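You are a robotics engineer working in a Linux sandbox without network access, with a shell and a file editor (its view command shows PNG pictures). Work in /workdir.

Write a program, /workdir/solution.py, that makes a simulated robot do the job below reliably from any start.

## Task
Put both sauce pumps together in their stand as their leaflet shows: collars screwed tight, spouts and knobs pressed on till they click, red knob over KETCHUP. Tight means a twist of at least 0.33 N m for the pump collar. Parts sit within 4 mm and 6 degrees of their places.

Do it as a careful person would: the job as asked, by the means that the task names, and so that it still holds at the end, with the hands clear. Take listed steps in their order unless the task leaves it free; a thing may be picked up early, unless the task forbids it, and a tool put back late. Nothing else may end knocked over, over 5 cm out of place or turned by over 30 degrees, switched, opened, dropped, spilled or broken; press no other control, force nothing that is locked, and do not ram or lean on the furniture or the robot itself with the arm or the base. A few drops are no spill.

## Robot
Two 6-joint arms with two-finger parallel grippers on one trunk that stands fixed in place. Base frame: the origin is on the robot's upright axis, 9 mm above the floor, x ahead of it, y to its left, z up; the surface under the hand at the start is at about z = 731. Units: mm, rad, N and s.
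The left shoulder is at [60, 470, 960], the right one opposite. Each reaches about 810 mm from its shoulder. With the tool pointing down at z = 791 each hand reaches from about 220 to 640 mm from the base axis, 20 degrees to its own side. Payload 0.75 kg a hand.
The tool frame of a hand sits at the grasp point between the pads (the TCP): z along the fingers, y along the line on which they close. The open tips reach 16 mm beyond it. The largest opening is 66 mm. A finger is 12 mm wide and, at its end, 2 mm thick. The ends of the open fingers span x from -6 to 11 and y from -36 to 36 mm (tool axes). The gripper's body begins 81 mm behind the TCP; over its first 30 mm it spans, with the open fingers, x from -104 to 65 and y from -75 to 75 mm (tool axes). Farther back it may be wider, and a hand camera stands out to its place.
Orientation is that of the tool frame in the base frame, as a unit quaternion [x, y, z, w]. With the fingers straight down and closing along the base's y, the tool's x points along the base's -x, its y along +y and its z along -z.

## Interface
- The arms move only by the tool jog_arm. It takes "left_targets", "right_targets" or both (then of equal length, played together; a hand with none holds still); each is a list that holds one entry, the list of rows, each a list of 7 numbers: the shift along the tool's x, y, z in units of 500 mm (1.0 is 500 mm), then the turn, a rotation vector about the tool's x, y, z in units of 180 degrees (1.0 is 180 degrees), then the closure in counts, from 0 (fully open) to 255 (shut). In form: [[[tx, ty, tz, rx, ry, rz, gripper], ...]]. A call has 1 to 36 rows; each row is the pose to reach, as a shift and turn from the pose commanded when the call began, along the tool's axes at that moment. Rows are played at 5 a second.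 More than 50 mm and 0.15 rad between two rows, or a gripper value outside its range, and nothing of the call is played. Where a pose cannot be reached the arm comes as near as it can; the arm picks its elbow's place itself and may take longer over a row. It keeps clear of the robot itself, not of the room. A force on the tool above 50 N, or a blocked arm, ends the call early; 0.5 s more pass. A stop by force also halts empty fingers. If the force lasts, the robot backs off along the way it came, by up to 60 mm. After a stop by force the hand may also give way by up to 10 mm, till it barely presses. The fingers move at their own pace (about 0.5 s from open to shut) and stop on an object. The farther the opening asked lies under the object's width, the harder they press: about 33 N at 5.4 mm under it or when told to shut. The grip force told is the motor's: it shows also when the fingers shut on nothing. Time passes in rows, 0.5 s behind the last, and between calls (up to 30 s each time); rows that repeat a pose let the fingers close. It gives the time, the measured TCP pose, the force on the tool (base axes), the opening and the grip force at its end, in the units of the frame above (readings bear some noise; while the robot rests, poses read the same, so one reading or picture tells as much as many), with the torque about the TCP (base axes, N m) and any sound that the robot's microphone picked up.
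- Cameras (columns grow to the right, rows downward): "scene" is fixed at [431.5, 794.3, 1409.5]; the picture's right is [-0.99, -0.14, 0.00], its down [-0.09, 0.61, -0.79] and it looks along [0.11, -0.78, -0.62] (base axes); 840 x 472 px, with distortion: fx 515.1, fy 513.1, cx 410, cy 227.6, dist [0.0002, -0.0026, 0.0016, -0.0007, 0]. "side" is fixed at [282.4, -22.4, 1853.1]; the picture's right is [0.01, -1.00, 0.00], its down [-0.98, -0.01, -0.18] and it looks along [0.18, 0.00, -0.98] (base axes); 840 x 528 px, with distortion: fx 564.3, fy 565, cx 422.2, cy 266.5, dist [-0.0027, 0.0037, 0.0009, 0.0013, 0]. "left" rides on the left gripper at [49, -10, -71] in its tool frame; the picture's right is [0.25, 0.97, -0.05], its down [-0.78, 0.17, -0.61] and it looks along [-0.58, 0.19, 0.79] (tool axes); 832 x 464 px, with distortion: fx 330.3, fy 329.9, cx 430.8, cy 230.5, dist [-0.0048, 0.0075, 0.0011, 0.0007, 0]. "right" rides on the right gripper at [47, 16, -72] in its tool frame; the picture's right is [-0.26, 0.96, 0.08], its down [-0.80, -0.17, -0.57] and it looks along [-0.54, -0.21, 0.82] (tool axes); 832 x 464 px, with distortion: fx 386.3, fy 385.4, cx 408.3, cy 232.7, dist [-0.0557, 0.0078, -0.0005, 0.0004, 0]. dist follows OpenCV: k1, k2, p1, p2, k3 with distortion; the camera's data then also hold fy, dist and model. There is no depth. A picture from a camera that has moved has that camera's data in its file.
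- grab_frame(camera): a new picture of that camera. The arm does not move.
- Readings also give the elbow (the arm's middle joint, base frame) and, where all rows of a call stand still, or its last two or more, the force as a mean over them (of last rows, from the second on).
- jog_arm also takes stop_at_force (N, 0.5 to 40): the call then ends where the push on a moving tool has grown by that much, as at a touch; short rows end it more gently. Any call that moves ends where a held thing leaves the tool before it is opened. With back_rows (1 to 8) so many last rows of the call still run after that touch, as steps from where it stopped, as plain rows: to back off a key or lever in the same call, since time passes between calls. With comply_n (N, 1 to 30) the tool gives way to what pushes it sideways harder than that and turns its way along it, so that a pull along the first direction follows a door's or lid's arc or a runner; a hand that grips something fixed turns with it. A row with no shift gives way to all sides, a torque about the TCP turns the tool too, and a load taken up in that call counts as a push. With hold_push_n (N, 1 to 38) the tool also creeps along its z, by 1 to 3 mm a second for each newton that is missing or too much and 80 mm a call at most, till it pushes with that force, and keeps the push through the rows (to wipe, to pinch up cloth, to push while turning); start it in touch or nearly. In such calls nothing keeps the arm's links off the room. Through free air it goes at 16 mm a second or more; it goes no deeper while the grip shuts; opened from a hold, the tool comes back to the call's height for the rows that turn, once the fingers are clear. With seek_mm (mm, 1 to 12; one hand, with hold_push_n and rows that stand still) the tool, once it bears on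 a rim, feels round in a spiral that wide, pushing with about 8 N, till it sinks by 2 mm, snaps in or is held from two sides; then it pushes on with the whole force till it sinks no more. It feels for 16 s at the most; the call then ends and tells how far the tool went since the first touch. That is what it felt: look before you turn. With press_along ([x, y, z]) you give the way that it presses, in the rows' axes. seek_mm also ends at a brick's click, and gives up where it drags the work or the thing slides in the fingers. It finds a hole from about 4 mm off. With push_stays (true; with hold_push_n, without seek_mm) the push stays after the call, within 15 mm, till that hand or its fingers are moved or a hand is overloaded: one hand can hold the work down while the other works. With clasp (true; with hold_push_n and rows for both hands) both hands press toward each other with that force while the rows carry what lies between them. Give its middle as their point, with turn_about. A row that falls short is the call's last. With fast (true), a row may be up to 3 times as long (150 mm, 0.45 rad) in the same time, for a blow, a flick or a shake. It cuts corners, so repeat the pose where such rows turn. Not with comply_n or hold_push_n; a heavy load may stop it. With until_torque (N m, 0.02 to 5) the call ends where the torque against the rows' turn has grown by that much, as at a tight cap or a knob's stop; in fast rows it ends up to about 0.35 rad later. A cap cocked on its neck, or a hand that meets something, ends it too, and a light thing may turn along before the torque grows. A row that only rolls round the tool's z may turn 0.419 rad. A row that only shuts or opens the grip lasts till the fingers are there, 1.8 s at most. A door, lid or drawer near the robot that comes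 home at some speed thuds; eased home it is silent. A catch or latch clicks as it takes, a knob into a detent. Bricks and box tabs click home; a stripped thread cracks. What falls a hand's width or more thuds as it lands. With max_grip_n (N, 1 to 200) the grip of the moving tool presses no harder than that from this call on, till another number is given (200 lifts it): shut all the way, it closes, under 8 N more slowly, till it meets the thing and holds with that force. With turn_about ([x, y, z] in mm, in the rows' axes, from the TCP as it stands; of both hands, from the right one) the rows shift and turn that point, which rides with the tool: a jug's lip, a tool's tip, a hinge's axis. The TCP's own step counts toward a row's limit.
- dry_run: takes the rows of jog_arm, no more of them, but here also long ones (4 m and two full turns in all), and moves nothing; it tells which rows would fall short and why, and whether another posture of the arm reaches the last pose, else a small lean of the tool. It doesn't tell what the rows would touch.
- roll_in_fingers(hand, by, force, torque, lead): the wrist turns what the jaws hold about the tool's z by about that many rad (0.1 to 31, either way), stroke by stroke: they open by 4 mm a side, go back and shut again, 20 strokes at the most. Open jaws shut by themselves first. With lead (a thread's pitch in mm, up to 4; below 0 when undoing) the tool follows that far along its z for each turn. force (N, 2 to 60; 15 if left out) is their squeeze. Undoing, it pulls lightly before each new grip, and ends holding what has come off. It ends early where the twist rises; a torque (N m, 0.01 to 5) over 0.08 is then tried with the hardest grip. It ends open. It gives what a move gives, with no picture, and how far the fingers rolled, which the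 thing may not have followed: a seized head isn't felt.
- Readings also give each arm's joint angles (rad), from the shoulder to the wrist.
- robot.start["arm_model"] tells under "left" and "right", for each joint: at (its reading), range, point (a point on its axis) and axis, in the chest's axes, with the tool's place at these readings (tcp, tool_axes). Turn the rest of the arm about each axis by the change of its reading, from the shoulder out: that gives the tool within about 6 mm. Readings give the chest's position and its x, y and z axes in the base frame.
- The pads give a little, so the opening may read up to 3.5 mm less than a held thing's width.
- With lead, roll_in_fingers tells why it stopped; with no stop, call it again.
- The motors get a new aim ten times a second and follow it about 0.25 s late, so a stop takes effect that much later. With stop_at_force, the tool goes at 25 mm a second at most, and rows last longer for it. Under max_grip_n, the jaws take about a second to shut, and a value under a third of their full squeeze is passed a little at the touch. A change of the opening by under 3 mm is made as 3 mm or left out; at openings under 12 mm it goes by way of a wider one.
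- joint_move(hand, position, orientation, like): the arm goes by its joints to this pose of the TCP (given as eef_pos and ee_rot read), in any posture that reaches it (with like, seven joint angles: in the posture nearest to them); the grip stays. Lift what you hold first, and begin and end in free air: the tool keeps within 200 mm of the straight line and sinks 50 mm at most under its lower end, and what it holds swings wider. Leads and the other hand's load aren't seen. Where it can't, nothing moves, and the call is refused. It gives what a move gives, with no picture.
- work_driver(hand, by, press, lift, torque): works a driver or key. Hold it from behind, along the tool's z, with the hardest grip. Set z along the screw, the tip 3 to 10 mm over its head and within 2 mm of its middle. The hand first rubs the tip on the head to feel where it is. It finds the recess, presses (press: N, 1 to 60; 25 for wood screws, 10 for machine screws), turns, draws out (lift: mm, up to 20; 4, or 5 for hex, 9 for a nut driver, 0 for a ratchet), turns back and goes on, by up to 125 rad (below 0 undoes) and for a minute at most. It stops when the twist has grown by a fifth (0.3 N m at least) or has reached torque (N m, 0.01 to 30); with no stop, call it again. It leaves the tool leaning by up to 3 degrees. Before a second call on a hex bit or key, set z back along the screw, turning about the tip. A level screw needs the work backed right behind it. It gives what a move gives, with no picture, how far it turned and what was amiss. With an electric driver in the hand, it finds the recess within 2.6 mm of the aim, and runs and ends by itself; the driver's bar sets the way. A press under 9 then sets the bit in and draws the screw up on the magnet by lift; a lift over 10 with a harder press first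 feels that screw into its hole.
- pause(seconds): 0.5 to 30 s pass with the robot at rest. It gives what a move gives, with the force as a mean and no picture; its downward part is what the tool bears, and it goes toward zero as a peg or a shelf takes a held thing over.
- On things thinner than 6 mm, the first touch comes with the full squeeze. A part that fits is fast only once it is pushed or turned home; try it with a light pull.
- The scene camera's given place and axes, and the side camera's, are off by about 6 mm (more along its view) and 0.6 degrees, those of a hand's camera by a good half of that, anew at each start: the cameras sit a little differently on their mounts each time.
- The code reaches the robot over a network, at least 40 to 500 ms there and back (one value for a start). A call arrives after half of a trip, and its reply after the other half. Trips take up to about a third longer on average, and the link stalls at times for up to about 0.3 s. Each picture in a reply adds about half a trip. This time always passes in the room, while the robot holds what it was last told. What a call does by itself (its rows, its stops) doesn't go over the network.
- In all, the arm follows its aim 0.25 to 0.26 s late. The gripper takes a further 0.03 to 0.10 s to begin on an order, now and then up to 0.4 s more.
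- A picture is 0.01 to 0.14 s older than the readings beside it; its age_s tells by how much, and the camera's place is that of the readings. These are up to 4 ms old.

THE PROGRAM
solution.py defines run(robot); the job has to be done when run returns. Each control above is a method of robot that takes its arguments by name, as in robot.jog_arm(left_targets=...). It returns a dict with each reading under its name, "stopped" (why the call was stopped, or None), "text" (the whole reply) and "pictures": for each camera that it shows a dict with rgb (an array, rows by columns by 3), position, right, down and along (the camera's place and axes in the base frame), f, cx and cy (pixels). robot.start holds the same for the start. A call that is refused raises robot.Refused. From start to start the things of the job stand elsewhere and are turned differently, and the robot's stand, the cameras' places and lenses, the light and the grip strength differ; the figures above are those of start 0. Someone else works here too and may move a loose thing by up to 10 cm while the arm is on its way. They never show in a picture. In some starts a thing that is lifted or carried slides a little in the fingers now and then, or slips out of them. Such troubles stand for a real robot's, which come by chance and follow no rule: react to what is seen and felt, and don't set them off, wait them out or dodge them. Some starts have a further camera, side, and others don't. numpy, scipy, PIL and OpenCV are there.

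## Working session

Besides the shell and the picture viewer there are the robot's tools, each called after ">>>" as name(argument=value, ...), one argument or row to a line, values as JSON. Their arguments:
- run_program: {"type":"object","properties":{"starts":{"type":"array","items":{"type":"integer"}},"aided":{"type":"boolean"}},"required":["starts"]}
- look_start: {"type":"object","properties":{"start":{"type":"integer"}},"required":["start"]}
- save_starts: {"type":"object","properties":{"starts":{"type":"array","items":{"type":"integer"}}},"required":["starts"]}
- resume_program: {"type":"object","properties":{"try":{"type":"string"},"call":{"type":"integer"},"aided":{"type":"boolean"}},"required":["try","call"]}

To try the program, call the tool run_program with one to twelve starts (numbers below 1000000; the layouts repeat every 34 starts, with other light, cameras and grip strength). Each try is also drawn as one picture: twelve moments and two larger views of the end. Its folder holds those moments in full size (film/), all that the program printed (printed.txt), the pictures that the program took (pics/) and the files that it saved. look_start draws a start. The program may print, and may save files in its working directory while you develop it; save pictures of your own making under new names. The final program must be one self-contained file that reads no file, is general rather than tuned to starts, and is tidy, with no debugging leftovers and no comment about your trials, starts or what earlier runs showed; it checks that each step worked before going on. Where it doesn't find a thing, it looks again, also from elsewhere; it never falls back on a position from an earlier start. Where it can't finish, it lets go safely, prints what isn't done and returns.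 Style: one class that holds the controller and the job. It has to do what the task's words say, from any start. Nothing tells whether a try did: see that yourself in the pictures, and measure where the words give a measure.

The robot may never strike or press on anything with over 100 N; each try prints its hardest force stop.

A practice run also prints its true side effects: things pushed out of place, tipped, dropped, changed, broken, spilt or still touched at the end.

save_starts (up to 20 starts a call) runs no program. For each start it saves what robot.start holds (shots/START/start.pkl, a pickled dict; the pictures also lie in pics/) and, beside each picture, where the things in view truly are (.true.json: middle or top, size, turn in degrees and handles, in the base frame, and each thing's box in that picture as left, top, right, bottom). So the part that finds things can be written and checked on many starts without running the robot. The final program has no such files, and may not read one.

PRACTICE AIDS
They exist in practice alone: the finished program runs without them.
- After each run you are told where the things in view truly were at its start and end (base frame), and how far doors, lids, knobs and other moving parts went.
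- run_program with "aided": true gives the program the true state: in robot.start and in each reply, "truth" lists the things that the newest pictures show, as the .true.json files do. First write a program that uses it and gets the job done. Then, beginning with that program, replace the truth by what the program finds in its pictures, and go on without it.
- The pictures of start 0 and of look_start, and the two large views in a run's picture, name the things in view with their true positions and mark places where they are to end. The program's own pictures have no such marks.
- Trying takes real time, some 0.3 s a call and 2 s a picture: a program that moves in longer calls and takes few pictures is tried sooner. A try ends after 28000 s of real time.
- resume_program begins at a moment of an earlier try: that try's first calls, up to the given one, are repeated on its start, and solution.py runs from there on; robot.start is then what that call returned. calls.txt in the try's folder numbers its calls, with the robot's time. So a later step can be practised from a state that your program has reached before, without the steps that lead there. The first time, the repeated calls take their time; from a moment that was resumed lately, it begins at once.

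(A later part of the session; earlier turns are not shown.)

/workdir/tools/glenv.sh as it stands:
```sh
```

View /workdir/runs/040_start294/film.png

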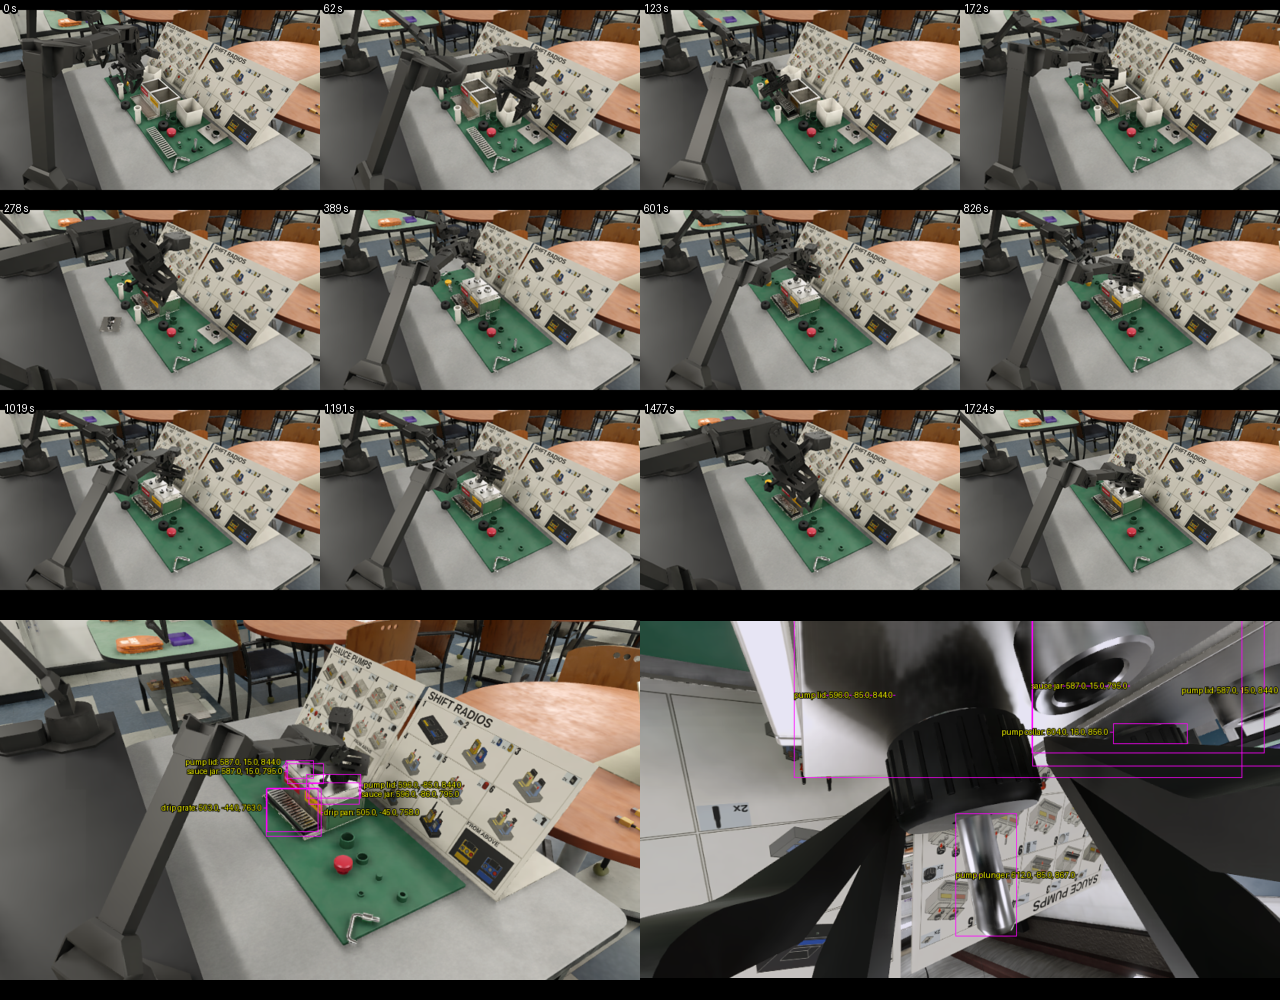

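```bash
cd /workdir && . tools/env.sh; ts_ 040_294 452 530 140 | grep -v "^[0-9]* look\|close_in" | head -130
```

```text
452 pose_in plunger [0.3 -0.6 -0. -0.3 0.1 -0.7] 0.96875
452 real 23.9
452 put_in plunger -1
452 pose_in plunger [-0.3 -0.4 0. -60.4 -316.9 -92. ] None
452 plan plunger#33 arr(1, 4, 4) 4 -> {cost=1.11 arm=right grip=40 spot=None}
452 pick R plunger#33 40
455 glide R [546.5 -389.8 823.3] t30 a57 err [-1.1 -0.3 -0.3] F [-6.6 -0.2 3. ] w 28.1
457 glide R [548.8 -386.2 807.9] t30 a57 err [-0. -0.1 0.6] F [-5. 0.1 1.9] w 28.1
458 open_to R 0.00 -> 9.9
459 glide R [548.8 -386.2 842.9] t30 a57 err [-0.2 1.1 -1.1] F [0.6 -0.2 -4.9] w 9.9
460 insert R plunger#-1
460 park left
466 glide R [600.8 -87.7 933.7] t30 a31 err [-1.5 1. 0.3] F [1.7 1.7 2.9] w 9.9
467 glide R [600.8 -87.7 933.7] t30 a31 err [-0.8 -0.1 -3.3] F [-2.6 -1.7 -0.6] w 9.9
468 glide R [600.8 -87.7 933.7] t30 a31 err [0. 0.5 2.1] F [5.5 4.1 -1.8] w 9.9
469 glide R [600.8 -87.7 933.7] t30 a31 err [-0.7 -0.1 -1.9] F [-12. -9.5 -2.2] w 9.9
472 glide R [600.7 -87.7 933.6] t30 a31 err [0. -0.6 -1.5] F [12.4 9.8 0.1] w 9.9
475 glide R [600.7 -87.7 923.3] t30 a31 err [1.9 0.2 3.3] F [-5.3 -4.9 3.8] w 9.9
477 press R [600.6 -87.7 895.9] t30 a31 35
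478 glide R [600.6 -87.7 923.6] t30 a31 err [0.7 -0.1 3. ] F [11.6 8.7 3.9] w 9.9
479 glide R [600.6 -87.7 923.5] t30 a31 err [0.7 -0.1 2.7] F [-6.1 -5.3 10.4] w 9.9
480 glide R [600.6 -87.7 923.2] t30 a31 err [1.1 0. 2.8] F [4. 3.9 18.1] w 9.9
481 glide R [600.6 -87.7 923. ] t30 a31 err [0.6 -0.5 -2.4] F [5.6 3.4 19.2] w 9.9
482 glide R [600.6 -87.7 917.7] t30 a31 err [0.3 -0.6 3. ] F [3.8 2. 13.1] w 9.9
483 glide R [600.6 -87.7 917.7] t30 a31 err [-0.5 -0.7 2.8] F [6.5 3.9 16.9] w 9.9
484 glide R [600.6 -87.7 917.5] t30 a31 err [-1.7 -1.4 -3. ] F [4.1 2.3 21.2] w 9.9
485 glide R [600.6 -87.7 911.5] t30 a31 err [-2. -1.7 0.4] F [7.1 5.3 20.9] w 9.9
486 glide R [600.6 -87.7 908.9] t30 a31 err [-3. -2.3 -1.1] F [6.7 5.1 20.5] w 9.9
487 glide R [600.6 -87.7 904.8] t30 a31 err [-5.6 -3.9 -17.9] F [-2.6 -1.7 20.6] w 9.7
490 set_upright [-0.1 -0.9 -0. ] 0.35714285714285715
491 open_to R 27.92 -> 27.9
491 rise 1 [7. 6.2 5.5]
492 glide R [591.5 -93.5 927.1] t30 a30 err [0.4 0.9 -1.7] F [11.3 7.7 -0.9] w 27.9
492 check_seat plunger#33 R left
494 refit plunger#33 0.77 [604.3 -85.7 855.5] tilt 11.6 yaw 1.4
494 pose_in plunger [5.4 -10.5 0. 1.5 0.5 25.4] 0.7682926829268293
494 real 26.6
494 push_home plunger#33
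495 glide R [588.2 -95.4 944.5] t30 a30 err [-0. -0.4 -1.9] F [1.4 0. -4.6] w 27.9
498 glide R [587.4 -96.6 936.7] t41 a43 err [-1.1 -1.3 -0.4] F [-8.4 -5.1 0.3] w 27.9
500 glide R [591.6 -93.3 921.8] t41 a42 err [-0.2 -0.6 -0.1] F [-7.4 -5.1 0.9] w 27.9
501 open_to R 0.00 -> 9.9
501 press R [591.9 -93.5 887.6] t41 a42 43
502 glide R [591.9 -93.5 918.2] t41 a42 err [0.2 -0.1 2.9] F [-2.7 -2.7 7.3] w 9.9
503 glide R [591.9 -93.5 918.1] t41 a42 err [0.5 -0.1 2.9] F [-3.2 -2. 12.4] w 9.9
504 glide R [591.9 -93.5 918. ] t41 a42 err [0.7 -0. 2.8] F [-6. -5. 14.6] w 9.9
505 glide R [591.9 -93.5 917.8] t41 a42 err [0.7 -0.1 2.8] F [-1.7 -1.4 17.9] w 9.9
506 glide R [591.9 -93.5 917.6] t41 a42 err [-3.8 -5. -13.4] F [-3.8 -3.9 17.2] w 10.0
507 glide R [591.9 -93.5 901.2] t41 a42 err [-1.9 -4.8 -8.3] F [-2.1 -3.2 20.9] w 10.0
508 glide R [591.9 -93.5 890. ] t41 a42 err [-0.5 -4.5 -5.9] F [0.2 -2.2 21.2] w 9.9
510 set_upright [-9.9 -7.5 -1.4] None
511 glide R [600.7 -90.9 885.4] t41 a42 err [-4.4 -6.1 -0.8] F [-20. -16.9 21.7] w 9.9
512 glide R [600.7 -90.9 885.4] t41 a42 err [1.1 -4.8 -1.4] F [-8.8 -7.4 2.8] w 9.9
513 set_upright [-9.9 -7.5 -1.4] None
514 glide R [600.7 -89.7 886.7] t41 a42 err [1.5 -6.1 -3. ] F [-7.5 -7.2 16.4] w 9.9
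515 glide R [600.7 -89.7 886.7] t41 a42 err [1.4 -5.9 -2.3] F [-3.9 -4.3 -0.5] w 9.9
516 set_upright [-7.9 -9.2 -1.3] None
517 glide R [600.7 -89.7 887.9] t41 a42 err [0.7 -5.9 -4. ] F [5.5 0.9 10.1] w 9.9
518 glide R [600.7 -89.7 887.9] t41 a42 err [1.4 -5.8 -3.3] F [1.5 -0.5 0.1] w 9.9
519 set_upright [-11.9 -9.3 -2. ] None
520 glide R [600.7 -89.7 889.7] t41 a42 err [0.3 -6. -6. ] F [8. 3.6 9.7] w 9.9
521 glide R [600.7 -89.7 889.7] t41 a42 err [1. -5.7 -4.1] F [-3. -3.9 0.3] w 9.9
522 open_to R 27.92 -> 27.9
522 rise 1 [5.1 4.4 3.7]
523 glide R [588.4 -97.6 927.7] t41 a42 err [0.6 0.8 0.6] F [9.8 6. -0.5] w 27.9
523 check_seat plunger#33 right
524 pose_in plunger [9.3 -11.8 0. 1.3 1.3 12. ] 0.6
524 real 30.3
524 push_home plunger#33
526 refit plunger#33 0.49 [615.3 -83.2 855. ] tilt 28.8 yaw -6.1
526 xx approach RuntimeError('the plunger has moved')
526 xx push_home RuntimeError('the plunger has moved')
526 recover
526 real 30.3
526 push_home plunger#33
526 park left
530 glide R [583.3 -101.5 926.7] t40 a-12 err [-0.2 1.2 -0.2] F [-10.2 -9.8 0. ] w 27.9
```

```bash
cd /workdir && . tools/env.sh; ts_ 040_294 530 830 140 | grep -v "^[0-9]* look\|close_in\|glide\|rise\|open_to" | head -130; python tools/view.py 040_294 490,494,510,524,526 zoom=plunger mode=or 2>&1 | tail -3
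```

```text
533 press R [592.1 -100.7 883.2] t39 a-12 43
547 hop R [594.1 -99. 888.7] t39 a-11 err [2. -10.4 -1.5] 
549 hop R [595.6 -98.3 886.3] t39 a-10 err [2.1 -10. -1.6] 
551 hop R [595.1 -99.1 885.9] t40 a-10 err [2. -10.7 -1.9] 
553 hop R [595.2 -99. 886. ] t40 a-10 err [2. -10.3 -1.7] 
555 set_upright [-20.8 -17.2 -6.8] None
558 refit plunger#33 0.76 [617.9 -83.1 852.9] tilt 27.4 yaw 1.5
558 set_upright [-20.9 -16.1 -6.4] 0.7551020408163265
561 set_upright [-20.8 -15.8 -6.3] 0.6170212765957447
564 set_upright [-21. -16.4 -6.6] 0.8297872340425532
568 check_seat plunger#33 right
569 pose_in plunger [14.3 -23.9 0. 3.1 1.8 22.5] 0.7954545454545454
569 xx check_seat RuntimeError('the plunger is not in its place')
569 xx push_home RuntimeError('the plunger is not in its place')
569 recover
570 pose_in plunger [14.3 -23.9 0. 3.1 1.8 22.5] 0.7954545454545454
570 plan plunger#33 arr(1, 4, 4) 6 -> {cost=1.62 arm=right grip=40 spot=None} 
570 pick R plunger#33 40
578 insert R plunger#-1
580 hop L [358.3 441.7 1093.4] t22 a-6 err [3.6 -0.7 2.2] 
598 press R [613.4 -89.3 896.3] t30 a35 35
610 set_upright [-0.6 -0.7 -0. ] 0.5517241379310345
612 check_seat plunger#33 R left
614 pose_in plunger [0.2 -0.8 0. -0.2 -0.3 5.2] 0.5932203389830508
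614 real 39.3
614 push_home plunger#33
621 press R [612.8 -90.2 891.6] t30 a37 43
629 set_upright [-1.2 -1.8 -0. ] 0.45454545454545453
632 set_upright [-2.2 -2.5 -0.1] None
635 set_upright [-2.3 -2.3 -0.1] 0.5833333333333334
638 set_upright [-1. -1.3 -0. ] 0.6666666666666666
640 check_seat plunger#33 right
641 pose_in plunger [-0. 0.1 0. -0.2 -0.3 11.6] 0.6666666666666666
641 real 41.6
641 push_home plunger#33
648 press R [615. -87.6 889.9] t29 a36 43
658 set_upright [1. -0.4 -0. ] 0.45454545454545453
660 check_seat plunger#33 right
661 pose_in plunger [0.4 0.9 -0. 0.5 0.1 2.7] 0.6451612903225806
661 real 42.9
661 push_home plunger#33
667 press R [614.3 -87.9 891.3] t39 a36 43
675 set_upright [0.6 -1.9 -0. ] 0.7037037037037037
677 check_seat plunger#33 right
678 pose_in plunger [1.2 0.4 0. 0.2 -0.1 2.4] 0.6206896551724138
678 real 44.0
678 push_home plunger#33
680 refit plunger#33 0.70 [614.1 -85. 838. ] tilt 2.3 yaw 2.2
685 press R [612.6 -89.3 891.3] t32 a38 43
693 set_upright [-2.5 -5.8 -0.3] 0.5714285714285714
696 set_upright [-4. -6.4 -0.5] 0.65
699 set_upright [-3.9 -5.9 -0.4] 0.8214285714285714
702 set_upright [-3.9 -5.5 -0.4] 0.9310344827586207
706 check_seat plunger#33 right
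707 pose_in plunger [5.7 -5.3 -0. -0.6 0.4 10.1] 0.7058823529411765
707 real 46.9
707 push_home plunger#33
717 press R [606.8 -94.4 889.5] t36 a38 43
726 set_upright [-4.5 -6.8 -0.6] None
729 set_upright [-2.2 -4.9 -0.3] 0.6
732 set_upright [-0.4 -3.1 -0.1] 0.5238095238095238
735 set_upright [1.3 -1.8 -0. ] 0.56
739 check_seat plunger#33 right
740 pose_in plunger [1. 1.2 -0. -0.2 0.2 9. ] 0.6363636363636364
740 real 49.5
740 push_home plunger#33
747 press R [616.9 -85.4 890.8] t37 a37 43
756 set_upright [1.8 -1.2 -0. ] 0.6428571428571429
759 set_upright [0.3 -2.1 -0. ] 0.8888888888888888
762 set_upright [-0.2 -2.7 -0.1] 0.9259259259259259
765 set_upright [0.2 -2.4 -0. ] 0.8928571428571429
769 check_seat plunger#33 right
770 pose_in plunger [2.1 -0.4 0. -1. 0.3 5.9] 0.9354838709677419
770 real 52.4
770 push_home plunger#33
777 press R [614. -89.3 889.9] t31 a37 43
785 set_upright [0.4 -3.5 -0.1] None
788 set_upright [0.5 -2.9 -0.1] 0.8571428571428571
791 set_upright [-0.1 -3.1 -0.1] 0.8695652173913043
794 set_upright [-0.2 -2.9 -0.1] 0.9047619047619048
798 check_seat plunger#33 right
799 pose_in plunger [3.3 -1.4 0. -1.1 0.2 3.6] 0.8571428571428571
799 real 55.0
799 push_home plunger#33
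805 press R [613.7 -87.1 891.2] t32 a37 43
812 set_upright [0.1 -3.3 -0.1] 0.9047619047619048
815 set_upright [-0.7 -3.5 -0.1] 0.9047619047619048
818 set_upright [-0.6 -2.8 -0.1] 0.95
821 set_upright [0.7 -1.5 -0. ] 0.9047619047619048
823 check_seat plunger#33 right
824 pose_in plunger [1.6 0. 0. -0.8 0. 1.8] 0.8214285714285714
824 real 57.3
824 put_in collar 1
824 pose_in collar [0.1 0. -0. -202.2 9.4 -106.8] None
824 plan collar#35 arr(1, 4, 4) 4 -> {cost=2.63 arm=left grip=42 spot=None} 
824 pick L collar#35 42
```

View /workdir/v/a.png

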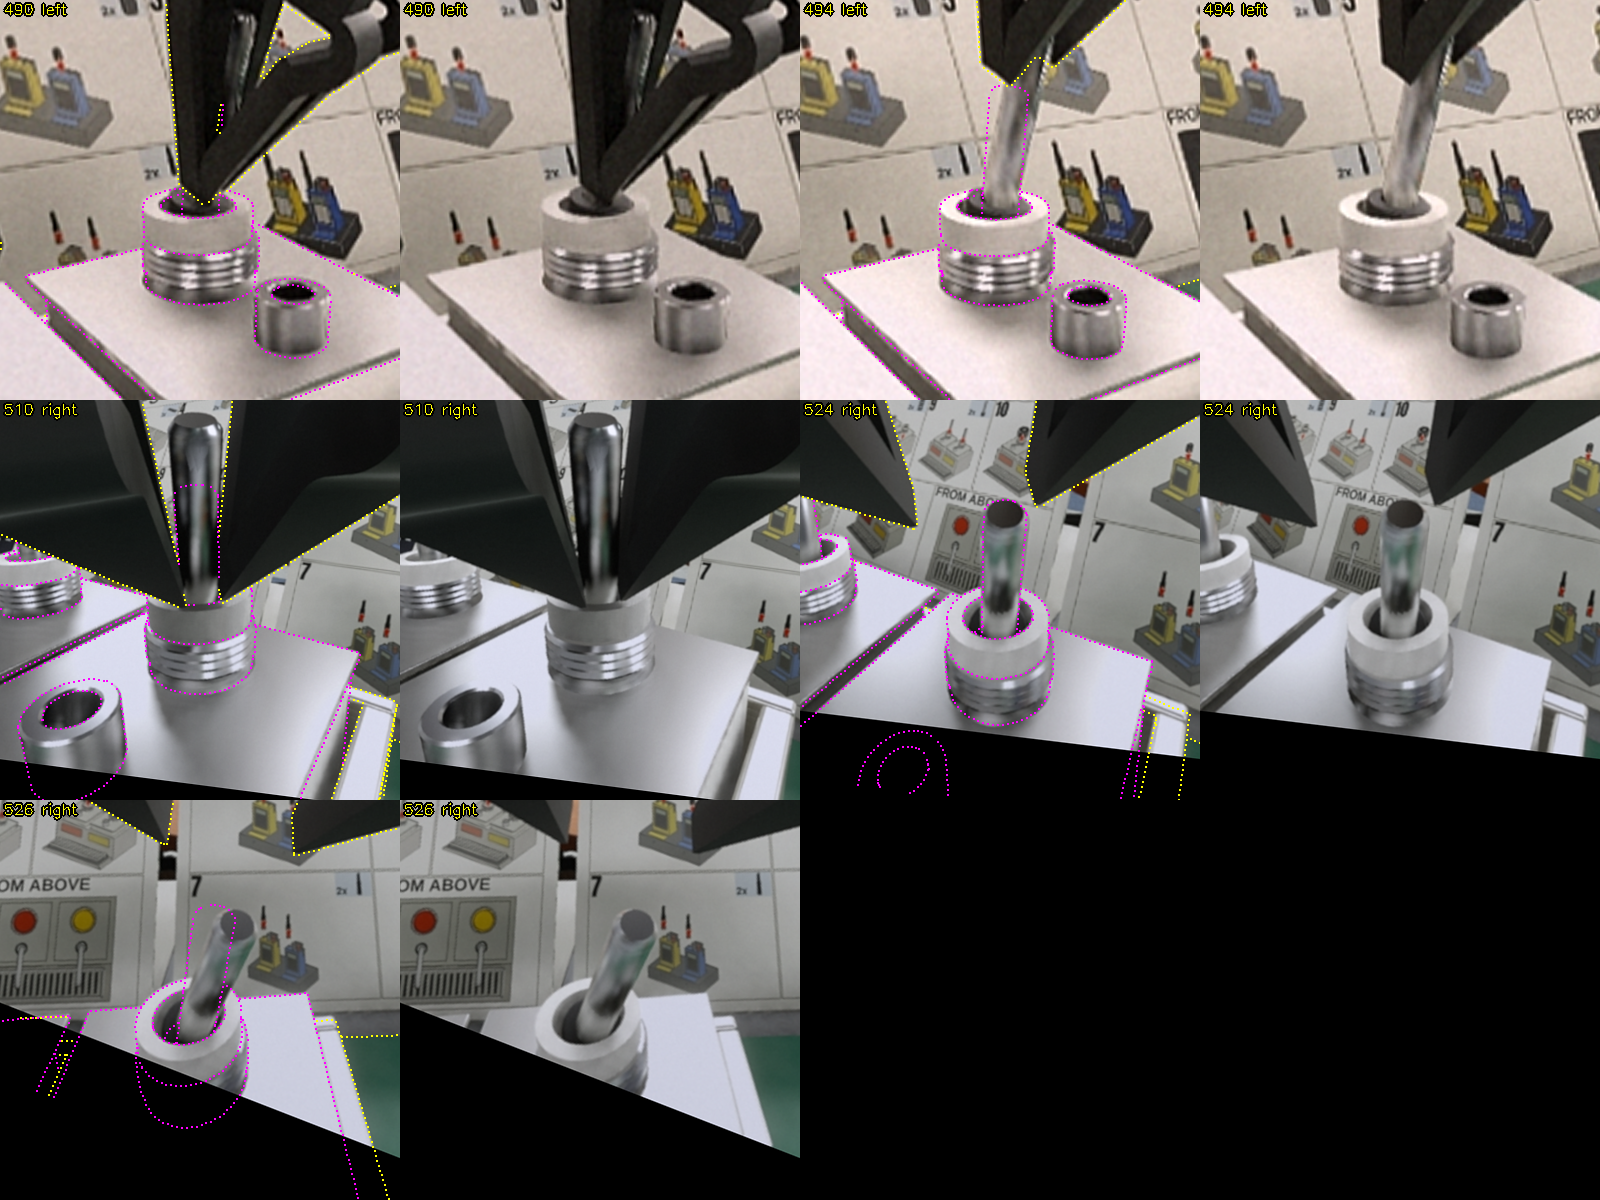

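```bash
cd /workdir && . tools/env.sh; ts_ 040_294 596 707 140 | grep -v "^[0-9]* look\|close_in\|rise" | head -150
```

```text
596 glide R [613. -88.9 924.3] t30 a35 err [-0.1 0.1 1.5] F [11.5 8.8 0.6] w 10.0
598 press R [613.4 -89.3 896.3] t30 a35 35
599 glide R [613.4 -89.3 922.8] t30 a35 err [-1. -0.3 -1.2] F [8.1 6.2 -0.5] w 9.9
600 glide R [613.4 -89.3 918.6] t30 a35 err [-0.3 -0.9 -1.8] F [-0.9 -1. 5.2] w 9.9
601 glide R [613.4 -89.3 913.9] t30 a35 err [0.4 -0.8 1.8] F [-0.3 -0.9 6.5] w 9.9
602 glide R [613.4 -89.3 912.7] t30 a35 err [0.6 -0.9 1.7] F [7.3 4.5 10.9] w 9.9
603 glide R [613.4 -89.3 911.4] t30 a35 err [0.9 -0.9 2.8] F [5.2 3.4 18.5] w 9.9
604 glide R [613.4 -89.3 911.2] t30 a35 err [0.8 -0.6 2.9] F [-7. -5.7 17.6] w 9.9
605 glide R [613.4 -89.3 911.1] t30 a35 err [0.8 -0.2 2.6] F [-1.6 -2.7 21.4] w 9.9
606 glide R [613.4 -89.3 910.7] t30 a35 err [0.4 -0.8 1.9] F [0.1 -1.1 24. ] w 9.9
607 glide R [613.4 -89.3 909.6] t30 a35 err [-2.5 -3.1 -15.8] F [2.1 -0.8 21.5] w 9.9
610 set_upright [-0.6 -0.7 -0. ] 0.5517241379310345
611 open_to R 27.91 -> 27.9
612 glide R [604. -96.4 937.7] t30 a35 err [-0.1 1.1 -2. ] F [10.1 7.2 -1.4] w 27.9
612 check_seat plunger#33 R left
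614 pose_in plunger [0.2 -0.8 0. -0.2 -0.3 5.2] 0.5932203389830508
614 real 39.3
614 push_home plunger#33
617 glide R [609.6 -92.8 920.4] t30 a36 err [0.8 -1.3 0.8] F [-1.8 -1.8 2. ] w 27.9
619 glide R [613.1 -90.5 905.4] t30 a36 err [0.9 -2. 1.2] F [-8.6 -6.8 -0.4] w 27.9
620 glide R [613.1 -90.5 905.4] t30 a36 err [-0.1 -0.3 -0.1] F [-6.4 -3.9 0. ] w 27.9
621 open_to R 0.00 -> 10.0
621 press R [612.8 -90.2 891.6] t30 a37 43
622 glide R [612.8 -90.2 902.5] t30 a37 err [0.4 0.2 2.6] F [5.7 3.9 11.1] w 10.0
623 glide R [612.8 -90.2 902. ] t30 a37 err [0.4 0.2 3. ] F [0.3 0.1 11.8] w 10.0
624 glide R [612.8 -90.2 902.1] t30 a37 err [0.4 0.1 2.9] F [-4. -3.2 13.6] w 10.0
625 glide R [612.8 -90.2 902. ] t30 a37 err [1. 0.3 2.7] F [-7.5 -5.7 16. ] w 10.0
626 glide R [612.8 -90.2 901.7] t30 a37 err [-0.7 -0.1 2.9] F [1.6 1.2 15.2] w 10.0
627 glide R [612.8 -90.2 901.6] t30 a37 err [-4.3 -3.3 -15. ] F [2.1 1.6 21.2] w 9.9
629 set_upright [-1.2 -1.8 -0. ] 0.45454545454545453
630 glide R [612.4 -89.6 885. ] t30 a37 err [-1.1 -1.7 -0.2] F [-9.7 -7.9 16.7] w 9.9
631 glide R [612.4 -89.6 885. ] t30 a37 err [-1.4 -1.3 0.1] F [-13.7 -9.8 3.3] w 9.9
632 set_upright [-2.2 -2.5 -0.1] None
633 glide R [614.4 -87.3 885. ] t30 a37 err [-2. -2.6 -1.3] F [-9.1 -8.2 17.4] w 9.9
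634 glide R [614.4 -87.3 885. ] t30 a37 err [-1.5 -1.3 -1. ] F [-19.1 -12.9 2. ] w 9.9
635 set_upright [-2.3 -2.3 -0.1] 0.5833333333333334
636 glide R [616.4 -85.2 885.1] t30 a37 err [-1.7 -2.1 -2.9] F [-11.7 -8.5 16.2] w 9.9
637 glide R [616.4 -85.2 885.1] t30 a37 err [-2.3 -1.6 -2.6] F [2.5 0.9 -0.4] w 9.9
638 set_upright [-1. -1.3 -0. ] 0.6666666666666666
639 open_to R 27.92 -> 27.9
640 glide R [605.6 -90.3 927.4] t30 a37 err [-2. 0.1 -3.5] F [8.7 5.6 -2. ] w 27.9
640 check_seat plunger#33 right
641 pose_in plunger [-0. 0.1 0. -0.2 -0.3 11.6] 0.6666666666666666
641 real 41.6
641 push_home plunger#33
642 glide R [600. -93. 943.4] t29 a37 err [0.1 1.1 4. ] F [11.8 8.4 0.3] w 27.9
645 glide R [612.1 -90. 926.4] t29 a35 err [-0.7 -0.5 -1.7] F [-11.7 -8.7 -1.3] w 27.9
647 glide R [615.4 -87.6 911.4] t29 a36 err [-0.4 -0.8 -0.9] F [-12.1 -8.1 -0.3] w 27.9
648 open_to R 0.00 -> 9.9
648 press R [615. -87.6 889.9] t29 a36 43
649 glide R [615. -87.6 907.2] t29 a36 err [0.4 0.3 2.8] F [8.3 5.8 7.9] w 9.9
650 glide R [615. -87.6 907. ] t29 a36 err [0.5 0.4 2.9] F [-4.3 -3. 10. ] w 9.9
651 glide R [615. -87.6 906.9] t29 a36 err [0.1 0.1 3.1] F [10.2 6.4 10.1] w 9.9
652 glide R [615. -87.6 907.1] t29 a36 err [0.4 0.1 2.7] F [0.6 0.1 19. ] w 9.9
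653 glide R [615. -87.6 906.7] t29 a36 err [-0.2 -0.1 3.1] F [3.2 1.3 18.7] w 9.9
654 glide R [615. -87.6 906.9] t29 a36 err [-1.8 -1.6 -3.7] F [3.8 2.4 22. ] w 9.9
655 glide R [615. -87.6 900.2] t29 a36 err [-2.3 -1.9 -0.4] F [2.6 1.6 19.4] w 9.9
656 glide R [615. -87.6 896.8] t29 a36 err [-2.8 -2.1 -9.8] F [7. 5.4 20.4] w 10.4
658 set_upright [1. -0.4 -0. ] 0.45454545454545453
659 open_to R 27.92 -> 27.9
660 glide R [607. -93.9 928.9] t29 a36 err [-0.4 0.7 -3.1] F [10.1 6.7 -1.1] w 27.9
660 check_seat plunger#33 right
661 pose_in plunger [0.4 0.9 -0. 0.5 0.1 2.7] 0.6451612903225806
661 real 42.9
661 push_home plunger#33
664 glide R [609.6 -90.8 917.3] t39 a36 err [-0.2 -0.7 -0.7] F [-9.4 -7. -1.4] w 27.9
666 glide R [613.5 -88. 902.2] t39 a36 err [0.6 -0.8 -0.5] F [-9.6 -7.2 0.2] w 27.9
667 open_to R 0.00 -> 9.9
667 press R [614.3 -87.9 891.3] t39 a36 43
668 glide R [614.3 -87.9 899.1] t39 a36 err [0.8 1. 2.5] F [-3.4 -3.1 8.1] w 9.9
669 glide R [614.3 -87.9 898.6] t39 a36 err [0.8 1. 3. ] F [0. 0.4 12.5] w 9.9
670 glide R [614.3 -87.9 898.6] t39 a36 err [0.7 1. 2.9] F [3.4 2.6 14.4] w 9.9
671 glide R [614.3 -87.9 898.6] t39 a36 err [0.7 0.8 2.8] F [7.2 3.9 21. ] w 9.9
672 glide R [614.3 -87.9 898.3] t39 a36 err [-0.9 -0.5 -1.2] F [3.9 2.8 21.6] w 9.9
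673 glide R [614.3 -87.9 894.1] t39 a36 err [-2.3 -1.2 -3.4] F [1. 1.3 21.5] w 9.9
675 set_upright [0.6 -1.9 -0. ] 0.7037037037037037
676 open_to R 27.92 -> 27.9
677 glide R [602.2 -95.7 931.4] t39 a35 err [-0.4 0.9 0.8] F [9.7 8.1 -0.5] w 27.9
677 check_seat plunger#33 right
678 pose_in plunger [1.2 0.4 0. 0.2 -0.1 2.4] 0.6206896551724138
678 real 44.0
678 push_home plunger#33
680 refit plunger#33 0.70 [614.1 -85. 838. ] tilt 2.3 yaw 2.2
681 glide R [610.8 -91.2 921.1] t31 a38 err [-0.4 0.1 -0.7] F [-3. -1.9 0.7] w 27.9
683 glide R [612.3 -89.2 907.2] t32 a37 err [1.4 -0.6 0.8] F [13.7 9.3 -1. ] w 27.9
684 glide R [612.3 -89.2 907.2] t32 a37 err [0.3 -0.1 -0.1] F [-12.1 -8.2 -0.1] w 27.9
685 open_to R 0.00 -> 9.9
685 press R [612.6 -89.3 891.3] t32 a38 43
686 glide R [612.6 -89.3 904.1] t32 a38 err [0.2 -0. 2.8] F [-5.7 -4.3 7.7] w 9.9
687 glide R [612.6 -89.3 903.9] t32 a38 err [0.6 0.2 2.6] F [0.8 0. 14.1] w 9.9
688 glide R [612.6 -89.3 903.5] t32 a38 err [0.7 0.1 3. ] F [4.5 2.4 16.5] w 9.9
689 glide R [612.6 -89.3 903.5] t32 a38 err [0.4 -0.1 2.8] F [6.4 4.1 16.7] w 9.9
690 glide R [612.6 -89.3 903.3] t32 a38 err [-3.5 -2.7 -7.5] F [-0.8 -1.1 21.6] w 9.9
691 glide R [612.6 -89.3 892.8] t32 a38 err [-3. -2.1 -6.8] F [1.8 0.1 21.5] w 9.9
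693 set_upright [-2.5 -5.8 -0.3] 0.5714285714285714
694 glide R [612.6 -84.5 885.8] t31 a38 err [-1.4 -4.7 -2.2] F [-12.1 -10.1 17.1] w 9.9
695 glide R [612.6 -84.5 885.8] t31 a38 err [-1. -3.7 -1.6] F [-9.6 -8.4 2.9] w 9.9
696 set_upright [-4. -6.4 -0.5] 0.65
697 glide R [616.2 -81.7 886.2] t31 a38 err [-2.4 -4.9 -5.2] F [-12.7 -9.7 17. ] w 9.9
698 glide R [616.2 -81.7 886.2] t31 a38 err [-2.7 -4.6 -4.9] F [7.5 4.9 -0.5] w 9.9
699 set_upright [-3.9 -5.9 -0.4] 0.8214285714285714
700 glide R [618.3 -81.7 886.6] t31 a38 err [-3. -3.4 -7.4] F [-2.8 -3.2 18.4] w 9.9
701 glide R [618.3 -81.7 886.6] t31 a38 err [-3.6 -3.2 -6. ] F [3. 1.9 0. ] w 9.9
702 set_upright [-3.9 -5.5 -0.4] 0.9310344827586207
703 glide R [618.3 -81.7 887. ] t31 a38 err [-4.2 -4.1 -7.4] F [-2.2 -1.6 5.4] w 9.9
704 glide R [618.3 -81.7 887. ] t31 a38 err [-3.1 -3.6 -7. ] F [-16.9 -13.1 0.3] w 9.9
705 open_to R 27.92 -> 27.9
706 glide R [607.2 -85.4 926.7] t31 a38 err [-1.1 -0.5 -2.5] F [8.4 6.3 -2.3] w 27.9
706 check_seat plunger#33 right
707 pose_in plunger [5.7 -5.3 -0. -0.6 0.4 10.1] 0.7058823529411765
707 real 46.9
707 push_home plunger#33
```

```bash
cd /workdir && . tools/env.sh; cat code/f_move.py
```

```text
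    # ----------------------------------------------------------------------------------------------- moving

    def note_pose(self, arm, reading, q):
        arm.reading, arm.q = reading, joints(arm.shoulder, reading, q)[0] if abs(q[4]) > .05 else q

    def listen(self, reply):
        self.clicks += any(sound in reply.get("text", "").partition("heard")[2] for sound in ("click", "snap"))
        return reply

    def note(self, reply):
        for arm in self.arms:
            at, quaternion, angles, arm.width, arm.force, arm.moment = (np.array(reply[f"{arm.hand}_{name}"]) for name in (
                "eef_pos", "ee_rot", "joint angles", "gripper_width", "contact_force", "moment"))
            self.note_pose(arm, pose(Rotation.from_quat(quaternion).as_matrix(), at),
                           np.delete(angles, 2) * np.where([1, 0, 0, 1, 0, 1], -SIDE[arm.hand], 1))
        self.moves += 1
        self.listen(reply)

    def play(self, arm, aims, pushing=False):
        """Sets the fingers, then commands the tool through poses; those of a push may lie out of reach."""
        rows, arm.last_opening = [arm.aim] * (1 + 2 * (arm.opening != arm.last_opening)), arm.opening
        for aim in aims:
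            last, step = rows[-1], gap(rows[-1], aim)
            count = int(max(norm(step[:3]) / .14, norm(step[3:]) / 47)) + 1
            rows += [nudged(last, step * (k + 1) / count) for k in range(count)]
        while len(rows) > 1:
            steps = gap(np.eye(4), inverse(arm.aim) @ np.array(rows[1:37]))
            steps = steps[np.cumsum(norm(steps[:, :3]) > 2.9) == 0]
            targets = np.c_[steps[:, 3:] / 500, steps[:, :3] / np.pi, [round(255 - 255 * arm.opening / WIDE_OPEN)] * len(steps)]
            reply = self.robot.jog_arm(**{f"{arm.hand}_targets": [targets.tolist()]}, max_grip_n=arm.squeeze)
            self.note(reply)
            rows = rows[len(steps):]
            arm.aim = rows[0]
            falls_short = "out of reach" in reply["text"] and ": row 1 (" not in reply["text"]
            if reply["stopped"] or falls_short or norm((arm.aim - arm.reading)[:3, 3]) > 80:
                for each in self.arms:
                    each.aim, each.in_step = each.reading, False
                if pushing and not reply["stopped"]:
                    return
                raise RuntimeError(f"the {arm.hand} arm was {reply['stopped'] or 'left short of its aim'}")

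    def drive(self, arm, path, push=None):
        """Takes the joints along a path, making up for sag and friction; in touch, with a push (N) at the tips."""
        if not arm.in_step:
            self.hop(arm, arm.q)
        path = np.array(path) - self.offsets[arm.slot]
        (sag, play), steps, ways = sag_and_play(path), np.diff(np.r_[arm.q[None], path], axis=0), [np.zeros(6)]
        moving = np.abs(steps).sum(0) > LEAST_MOVE
        for step in steps:
            ways.append(np.clip(ways[-1] + 2 * step / LEAST_MOVE, -1, 1) * moving)
        aims = path - sag + ways[1:] * play + arm.trim
        if push is not None:
            aims += [np.r_[np.cross(apply(links(arm.shoulder, q)[3], TIPS), push), push] @ joint_twists(arm.shoulder, q)
                     / STIFFNESS for q, push in zip(path, np.broadcast_to(push, (len(path), 3)))]
        self.play(arm, links(arm.shoulder, np.r_[aims, aims[-1:]])[3], push is not None)
        if push is None and abs(arm.q[4]) > .15:
            free = span(links(arm.shoulder, path[-1])[3], arm.reading, 100) < 4
            arm.trim = np.clip(.85 * arm.trim + .3 * (path[-1] - arm.q) * moving * free, -.25 * DEG, .25 * DEG)

    def reach(self, arm, T, near=None):
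        return joints(arm.shoulder, T @ inverse(arm.tool.T), self.angles(arm) if near is None else near)

    def trace(self, arm, tools):
        """The joint angles that take the tool on through a row of poses."""
        path = [self.angles(arm)]
        for T in tools:
            path.append(self.reach(arm, T, path[-1])[0].clip(JOINT_LOW - .06, JOINT_HIGH + .06))
        if span(links(arm.shoulder, path[-1])[3] @ arm.tool.T, tools[-1]) > 1 + span(tools[0], tools[-1]) / 8:
            raise RuntimeError(f"the {arm.hand} arm does not reach that far")
        return path[1:]

    def glide(self, arm, T, pace=10, push=None):
        """Moves the tool in a straight line, by about so many mm a row; gives the step that is then missing."""
        here = self.pose_of(arm.tool)
        self.drive(arm, self.trace(arm, nudged(here, np.outer(eased(span(here, T) / pace), gap(here, T)))), push)
        return gap(self.pose_of(arm.tool), T)

    def close_in(self, arm, T, within=1., pace=10):
        """Glides and corrects until the tool is within so many mm of the pose; tells whether the way was free."""
        for _ in range(4):
            missing = self.glide(arm, T, pace)
            if norm(missing * [60, 60, 60, 1, 1, .5]) < within:
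                return True
            if norm(missing[3:]) > 7:
                break
        return norm(missing[3:]) < 3.5

    def wiggle(self, arm, T):
        """Presses lightly toward a pose while the tool circles, so that a part slips off a rim and into its hole."""
        angles = np.arange(18) * .8
        circle = np.c_[np.cos(angles), np.sin(angles), 0 * angles] * np.interp(angles, [0, 10, angles[-1]], [1, 3, 0])[:, None]
        self.drive(arm, self.trace(arm, shifted(T, circle)), -Z)

    def open_to(self, arm, opening):
        arm.opening = min(opening, WIDE_OPEN)
        self.play(arm, [])

    def room(self, tools, balls, obstacles, far):
        """For each solid and each tool pose, how far it stays from balls that ride with the tool, up to far."""
        groups = np.pad(balls, ((0, -len(balls) % 16), (0, 0)), "edge").reshape(-1, 16, 4).astype("f")
        centres, found = groups[..., :3].mean(1), [np.full(len(tools), far, "f")]
        reach = (norm(groups[..., :3] - centres[:, None]) + groups[..., 3]).max(1) + far
        for shape, W, size in obstacles:
            M = (inverse(W) @ tools / size).astype("f")
            coarse = apply(M, centres).astype("f")
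            for body in SOLIDS[shape]:
                i, j = np.nonzero(distance_to(body, coarse) * size < reach)
                if len(i):
                    points = groups[j, :, :3] @ M[i, :3, :3].swapaxes(1, 2) + M[i, None, :3, 3]
                    found.append(found[0].copy())
                    np.minimum.at(found[-1], i, (distance_to(body, points) * size - groups[j, :, 3]).min(1))
        return np.array(found)

    def obstacles(self, but=None):
        return [("platform", np.eye(4), 1), ("ground", self.pose_of(self.mat), self.scale)] + [
            (frame.shape, self.pose_of(frame), self.scale) for frame in self.frames
            if frame.shape in SOLIDS and frame.known and frame is not but and not (frame.parent and frame.parent.arm)]

    def clearance(self, part, poses, obstacles, far):
        """How near a part comes to some obstacles at any of some poses, up to far."""
        return self.room(poses, np.insert(part.kind.cloud * self.scale, 3, 0, axis=1), obstacles, far).min()

    def load(self, arm):
        """Balls round a hand and what it holds, in the tool's frame."""
        balls = hand_balls(max(arm.width, arm.opening))
        if arm.held:
            balls = np.r_[balls, np.insert(apply(scaled(arm.held.T, self.scale), arm.held.kind.cloud), 3, 3, axis=1)]
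        return balls

    def apart(self, arm, path, others):
        """For each posture of an arm, how far it stays from the other arm in any of its postures."""
        found = []
        for one, postures in ((arm, path), (arm.other, others)):
            balls = [(0, 0, -5, 40), (0, 40, -70, 55), (0, -40, -70, 55), (40, 0, -90, 42), (-70, 0, -120, 50),
                     (0, 0, -135, 50), (0, 0, -200, 55)]
            if one.held:
                balls.append((*apply(one.held.T, one.held.kind.shape.middle), one.held.kind.shape.radius))
            balls, (_, fore, _, tool) = np.array(balls), links(one.shoulder, np.array(postures))
            found += [np.concatenate([apply(tool, balls[:, :3]), apply(fore, np.outer([60, 150, 230], X))], 1),
                      np.r_[balls[:, 3], 55, 55, 55]]
        own, radii, theirs, their_radii = found
        return (norm(own[:, :, None, None] - theirs) - radii[:, None, None] - their_radii).min((1, 2, 3))

    def routes(self, arm, start, goal):
        """Ways from one posture to another, the plainest first."""
        def raised(q, height):
            tool = links(arm.shoulder, q)[3][:3, 3]
            return q - np.eye(6)[1] * max(height - tool[2], 0) / max(norm(tool - arm.shoulder), 300)

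        heights = links(arm.shoulder, np.array([start, goal]))[3][:, 2, 3]
        for height in heights.min() + np.array([0, 30, 60, 100, 140, 190, 250, 320]):
            yield [start, raised(start, height), raised((start + goal) / 2, height), raised(goal, height), goal]
        for number in range(60):
            via = [raised(q, height + self.random.uniform(20, 200)) + self.random.normal(0, number / 300, 6)
                   for q, height in zip((start, goal), heights)]
            between = arm.parked + self.random.random() * ((via[0] + via[1]) / 2 - arm.parked)
            yield np.clip([start, via[0], between, via[1], goal], JOINT_LOW + [0, 0, .35, 0, 0, 0], JOINT_HIGH)

    def travel(self, arm, goal, other_is_busy=False):
        """Takes an arm to a posture on a way that keeps clear of everything; the other arm makes room unless it is busy."""
        if arm.opening > arm.last_opening:
            wanted, arm.opening = arm.opening, arm.last_opening
            self.get_clear(arm, 10 + (wanted - arm.opening) / 2)
            arm.opening = wanted
        start, balls, obstacles, best = self.angles(arm), self.load(arm), self.obstacles(), (np.inf,)
        if norm(goal - start) < .01:
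            return
        for stops in self.routes(arm, start, goal):
            path = joint_line(stops, .018)
            tools = links(arm.shoulder, path)[3]
            room, way = self.room(tools, balls, obstacles, 30).min(0), np.r_[0, np.cumsum(span(tools[1:], tools[:-1], 100))]
            need = np.minimum(min(room[0], 8) - 2 + .2 * way, min(room[-1], 8) - 2 + .2 * (way[-1] - way)).clip(None, 28)
            lack = ((need - room) / (need.clip(0) + 6)).max(initial=0)
            if room.min() >= min(room[0], room[-1], 5) - 2:
                best = min(best, (way[-1] + 1500 * lack, path, room), key=lambda found: found[0])
            if not lack:
                break
        if not np.isfinite(best[0]):
            raise RuntimeError(f"the {arm.hand} arm finds no free way")
        _, path, room = best
        gaps = self.apart(arm, path, [self.angles(arm.other)])
        if gaps.min() < min(gaps[0] - 3, 15) and goal is not arm.parked:
            if other_is_busy:
                return
            self.park(arm.other)
        changes = np.diff(path, axis=0)
        stretched_wrist = (np.abs(path[1:, 4]) < .2) & (norm(changes[:, 3:]) > .003)
        cuts = np.diff(stretched_wrist) | stretched_wrist[1:] & (norm(np.diff(changes, axis=0)) > .01)
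        for leg in np.split(np.arange(len(changes)), np.flatnonzero(cuts) + 1):
            if stretched_wrist[leg[0]]:
                with contextlib.suppress(self.robot.Refused):
                    self.hop(arm, path[leg[-1] + 1] - self.offsets[arm.slot])
                    continue
            self.cruise(arm, path[leg[0]:leg[-1] + 2], room[leg[0]:leg[-1] + 2])

    def cruise(self, arm, path, room):
        """Drives along a path, slowly at its ends, with a part in hand and where there is little room."""
        tools = links(arm.shoulder, path)[3]
        steps = np.maximum(span(tools[1:], tools[:-1], 335), 200 * np.abs(np.diff(path, axis=0)).max(1)) + 1e-6
        way = np.cumsum(steps) - steps / 2
        pace = np.minimum(5 * np.sqrt(np.minimum(way, steps.sum() - way)), 5 + 1.3 * np.minimum(room[1:], room[:-1]).clip(0))
        rows = np.r_[0, np.cumsum(steps / pace.clip(None, 26 if arm.held else 50))]
        marks = np.linspace(0, rows[-1], int(rows[-1]) + 2)[1:]
        self.drive(arm, np.transpose([np.interp(marks, rows, angles) for angles in path.T]))

    def hop(self, arm, q):
        """An absolute move by the joints: it passes a stretched wrist, and afterward the commanded pose is known exactly."""
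        aim = links(arm.shoulder, q - sag_and_play(q)[0])[3]
        like = np.insert(q * np.where([1, 0, 0, 1, 0, 1], -SIDE[arm.hand], 1), 2, 0)
        self.note(self.robot.joint_move(hand=arm.hand, position=aim[:3, 3].tolist(), like=like.tolist(),
                                        orientation=Rotation.from_matrix(aim[:3, :3]).as_quat().tolist()))
        arm.aim, arm.in_step = aim, span(links(arm.shoulder, q)[3], arm.reading) < 30
        if not arm.in_step:
            raise RuntimeError(f"the {arm.hand} arm was held up")

    def park(self, arm):
        self.travel(arm, arm.parked)

    def make_room(self, arm, postures):
        if self.apart(arm, postures, [self.angles(arm.other)]).min() < 15:
            self.park(arm.other)

    def watch(self, arm, point, others=(), rise=30, nearest=170):
        """Puts an empty hand where its camera sees a point from about so many degrees above, clear of the other's postures."""
        if arm.held:
            return False
        radial, others = np.arctan2(*(point - arm.shoulder)[1::-1]), [*others, self.angles(arm.other)]
        aside, above, distance = (grid.ravel() for grid in np.meshgrid(
            np.arange(-60, 61, 15), np.arange(15, 76, 10), nearest + np.array([0, 40, 90, 160])))
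        R = tool_axes(radial + aside * DEG, (52 - above) * DEG)
        eyes = point - R @ arm.mount[:3, 2] * distance[:, None]
        postures, margin = self.reach(arm, pose(R, eyes - R @ arm.mount[:3, 3]), np.zeros(6))
        cost = np.abs(aside) / 40 + np.abs(above - rise) / 15 + distance / 60 + 99 * (margin < .03)
        arm.opening, tools = WIDE_OPEN, links(arm.shoulder, postures)[3]
        cost += 99 * (self.room(tools, self.load(arm), self.obstacles(), 30).min(0) < 28)
        cost += (99 if len(others) > 1 else 2) * (self.apart(arm, postures, others) < 18)
        ring = point + 14 * np.array([X, Y, -X, -Y, 0 * Z])
        bodies = [(MESHES[shape], scaled(W, size)) for shape, W, size in self.obstacles() if shape in MESHES]
        bodies += [(MESHES["finger"], self.pose_of(finger)) for finger in arm.other.fingers]
        for k in itertools.takewhile(lambda k: cost[k] < min(cost.min() + 9, 60), np.argsort(cost)):
            to_camera = inverse(tools[k] @ arm.mount)
            points = apply(to_camera, ring)
            cost[k] += (cast([(shape, to_camera @ W) for shape, W in bodies], points / points[:, 2:])[0]
                        < points[:, 2] - 30).sum() + self.random.random() / 2 - 9
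        if cost.min() > 50:
            return False
        self.travel(arm, postures[cost.argmin()], len(others) > 1)
        return span(tools[cost.argmin()], self.pose_of(arm.tool)) < 40
```

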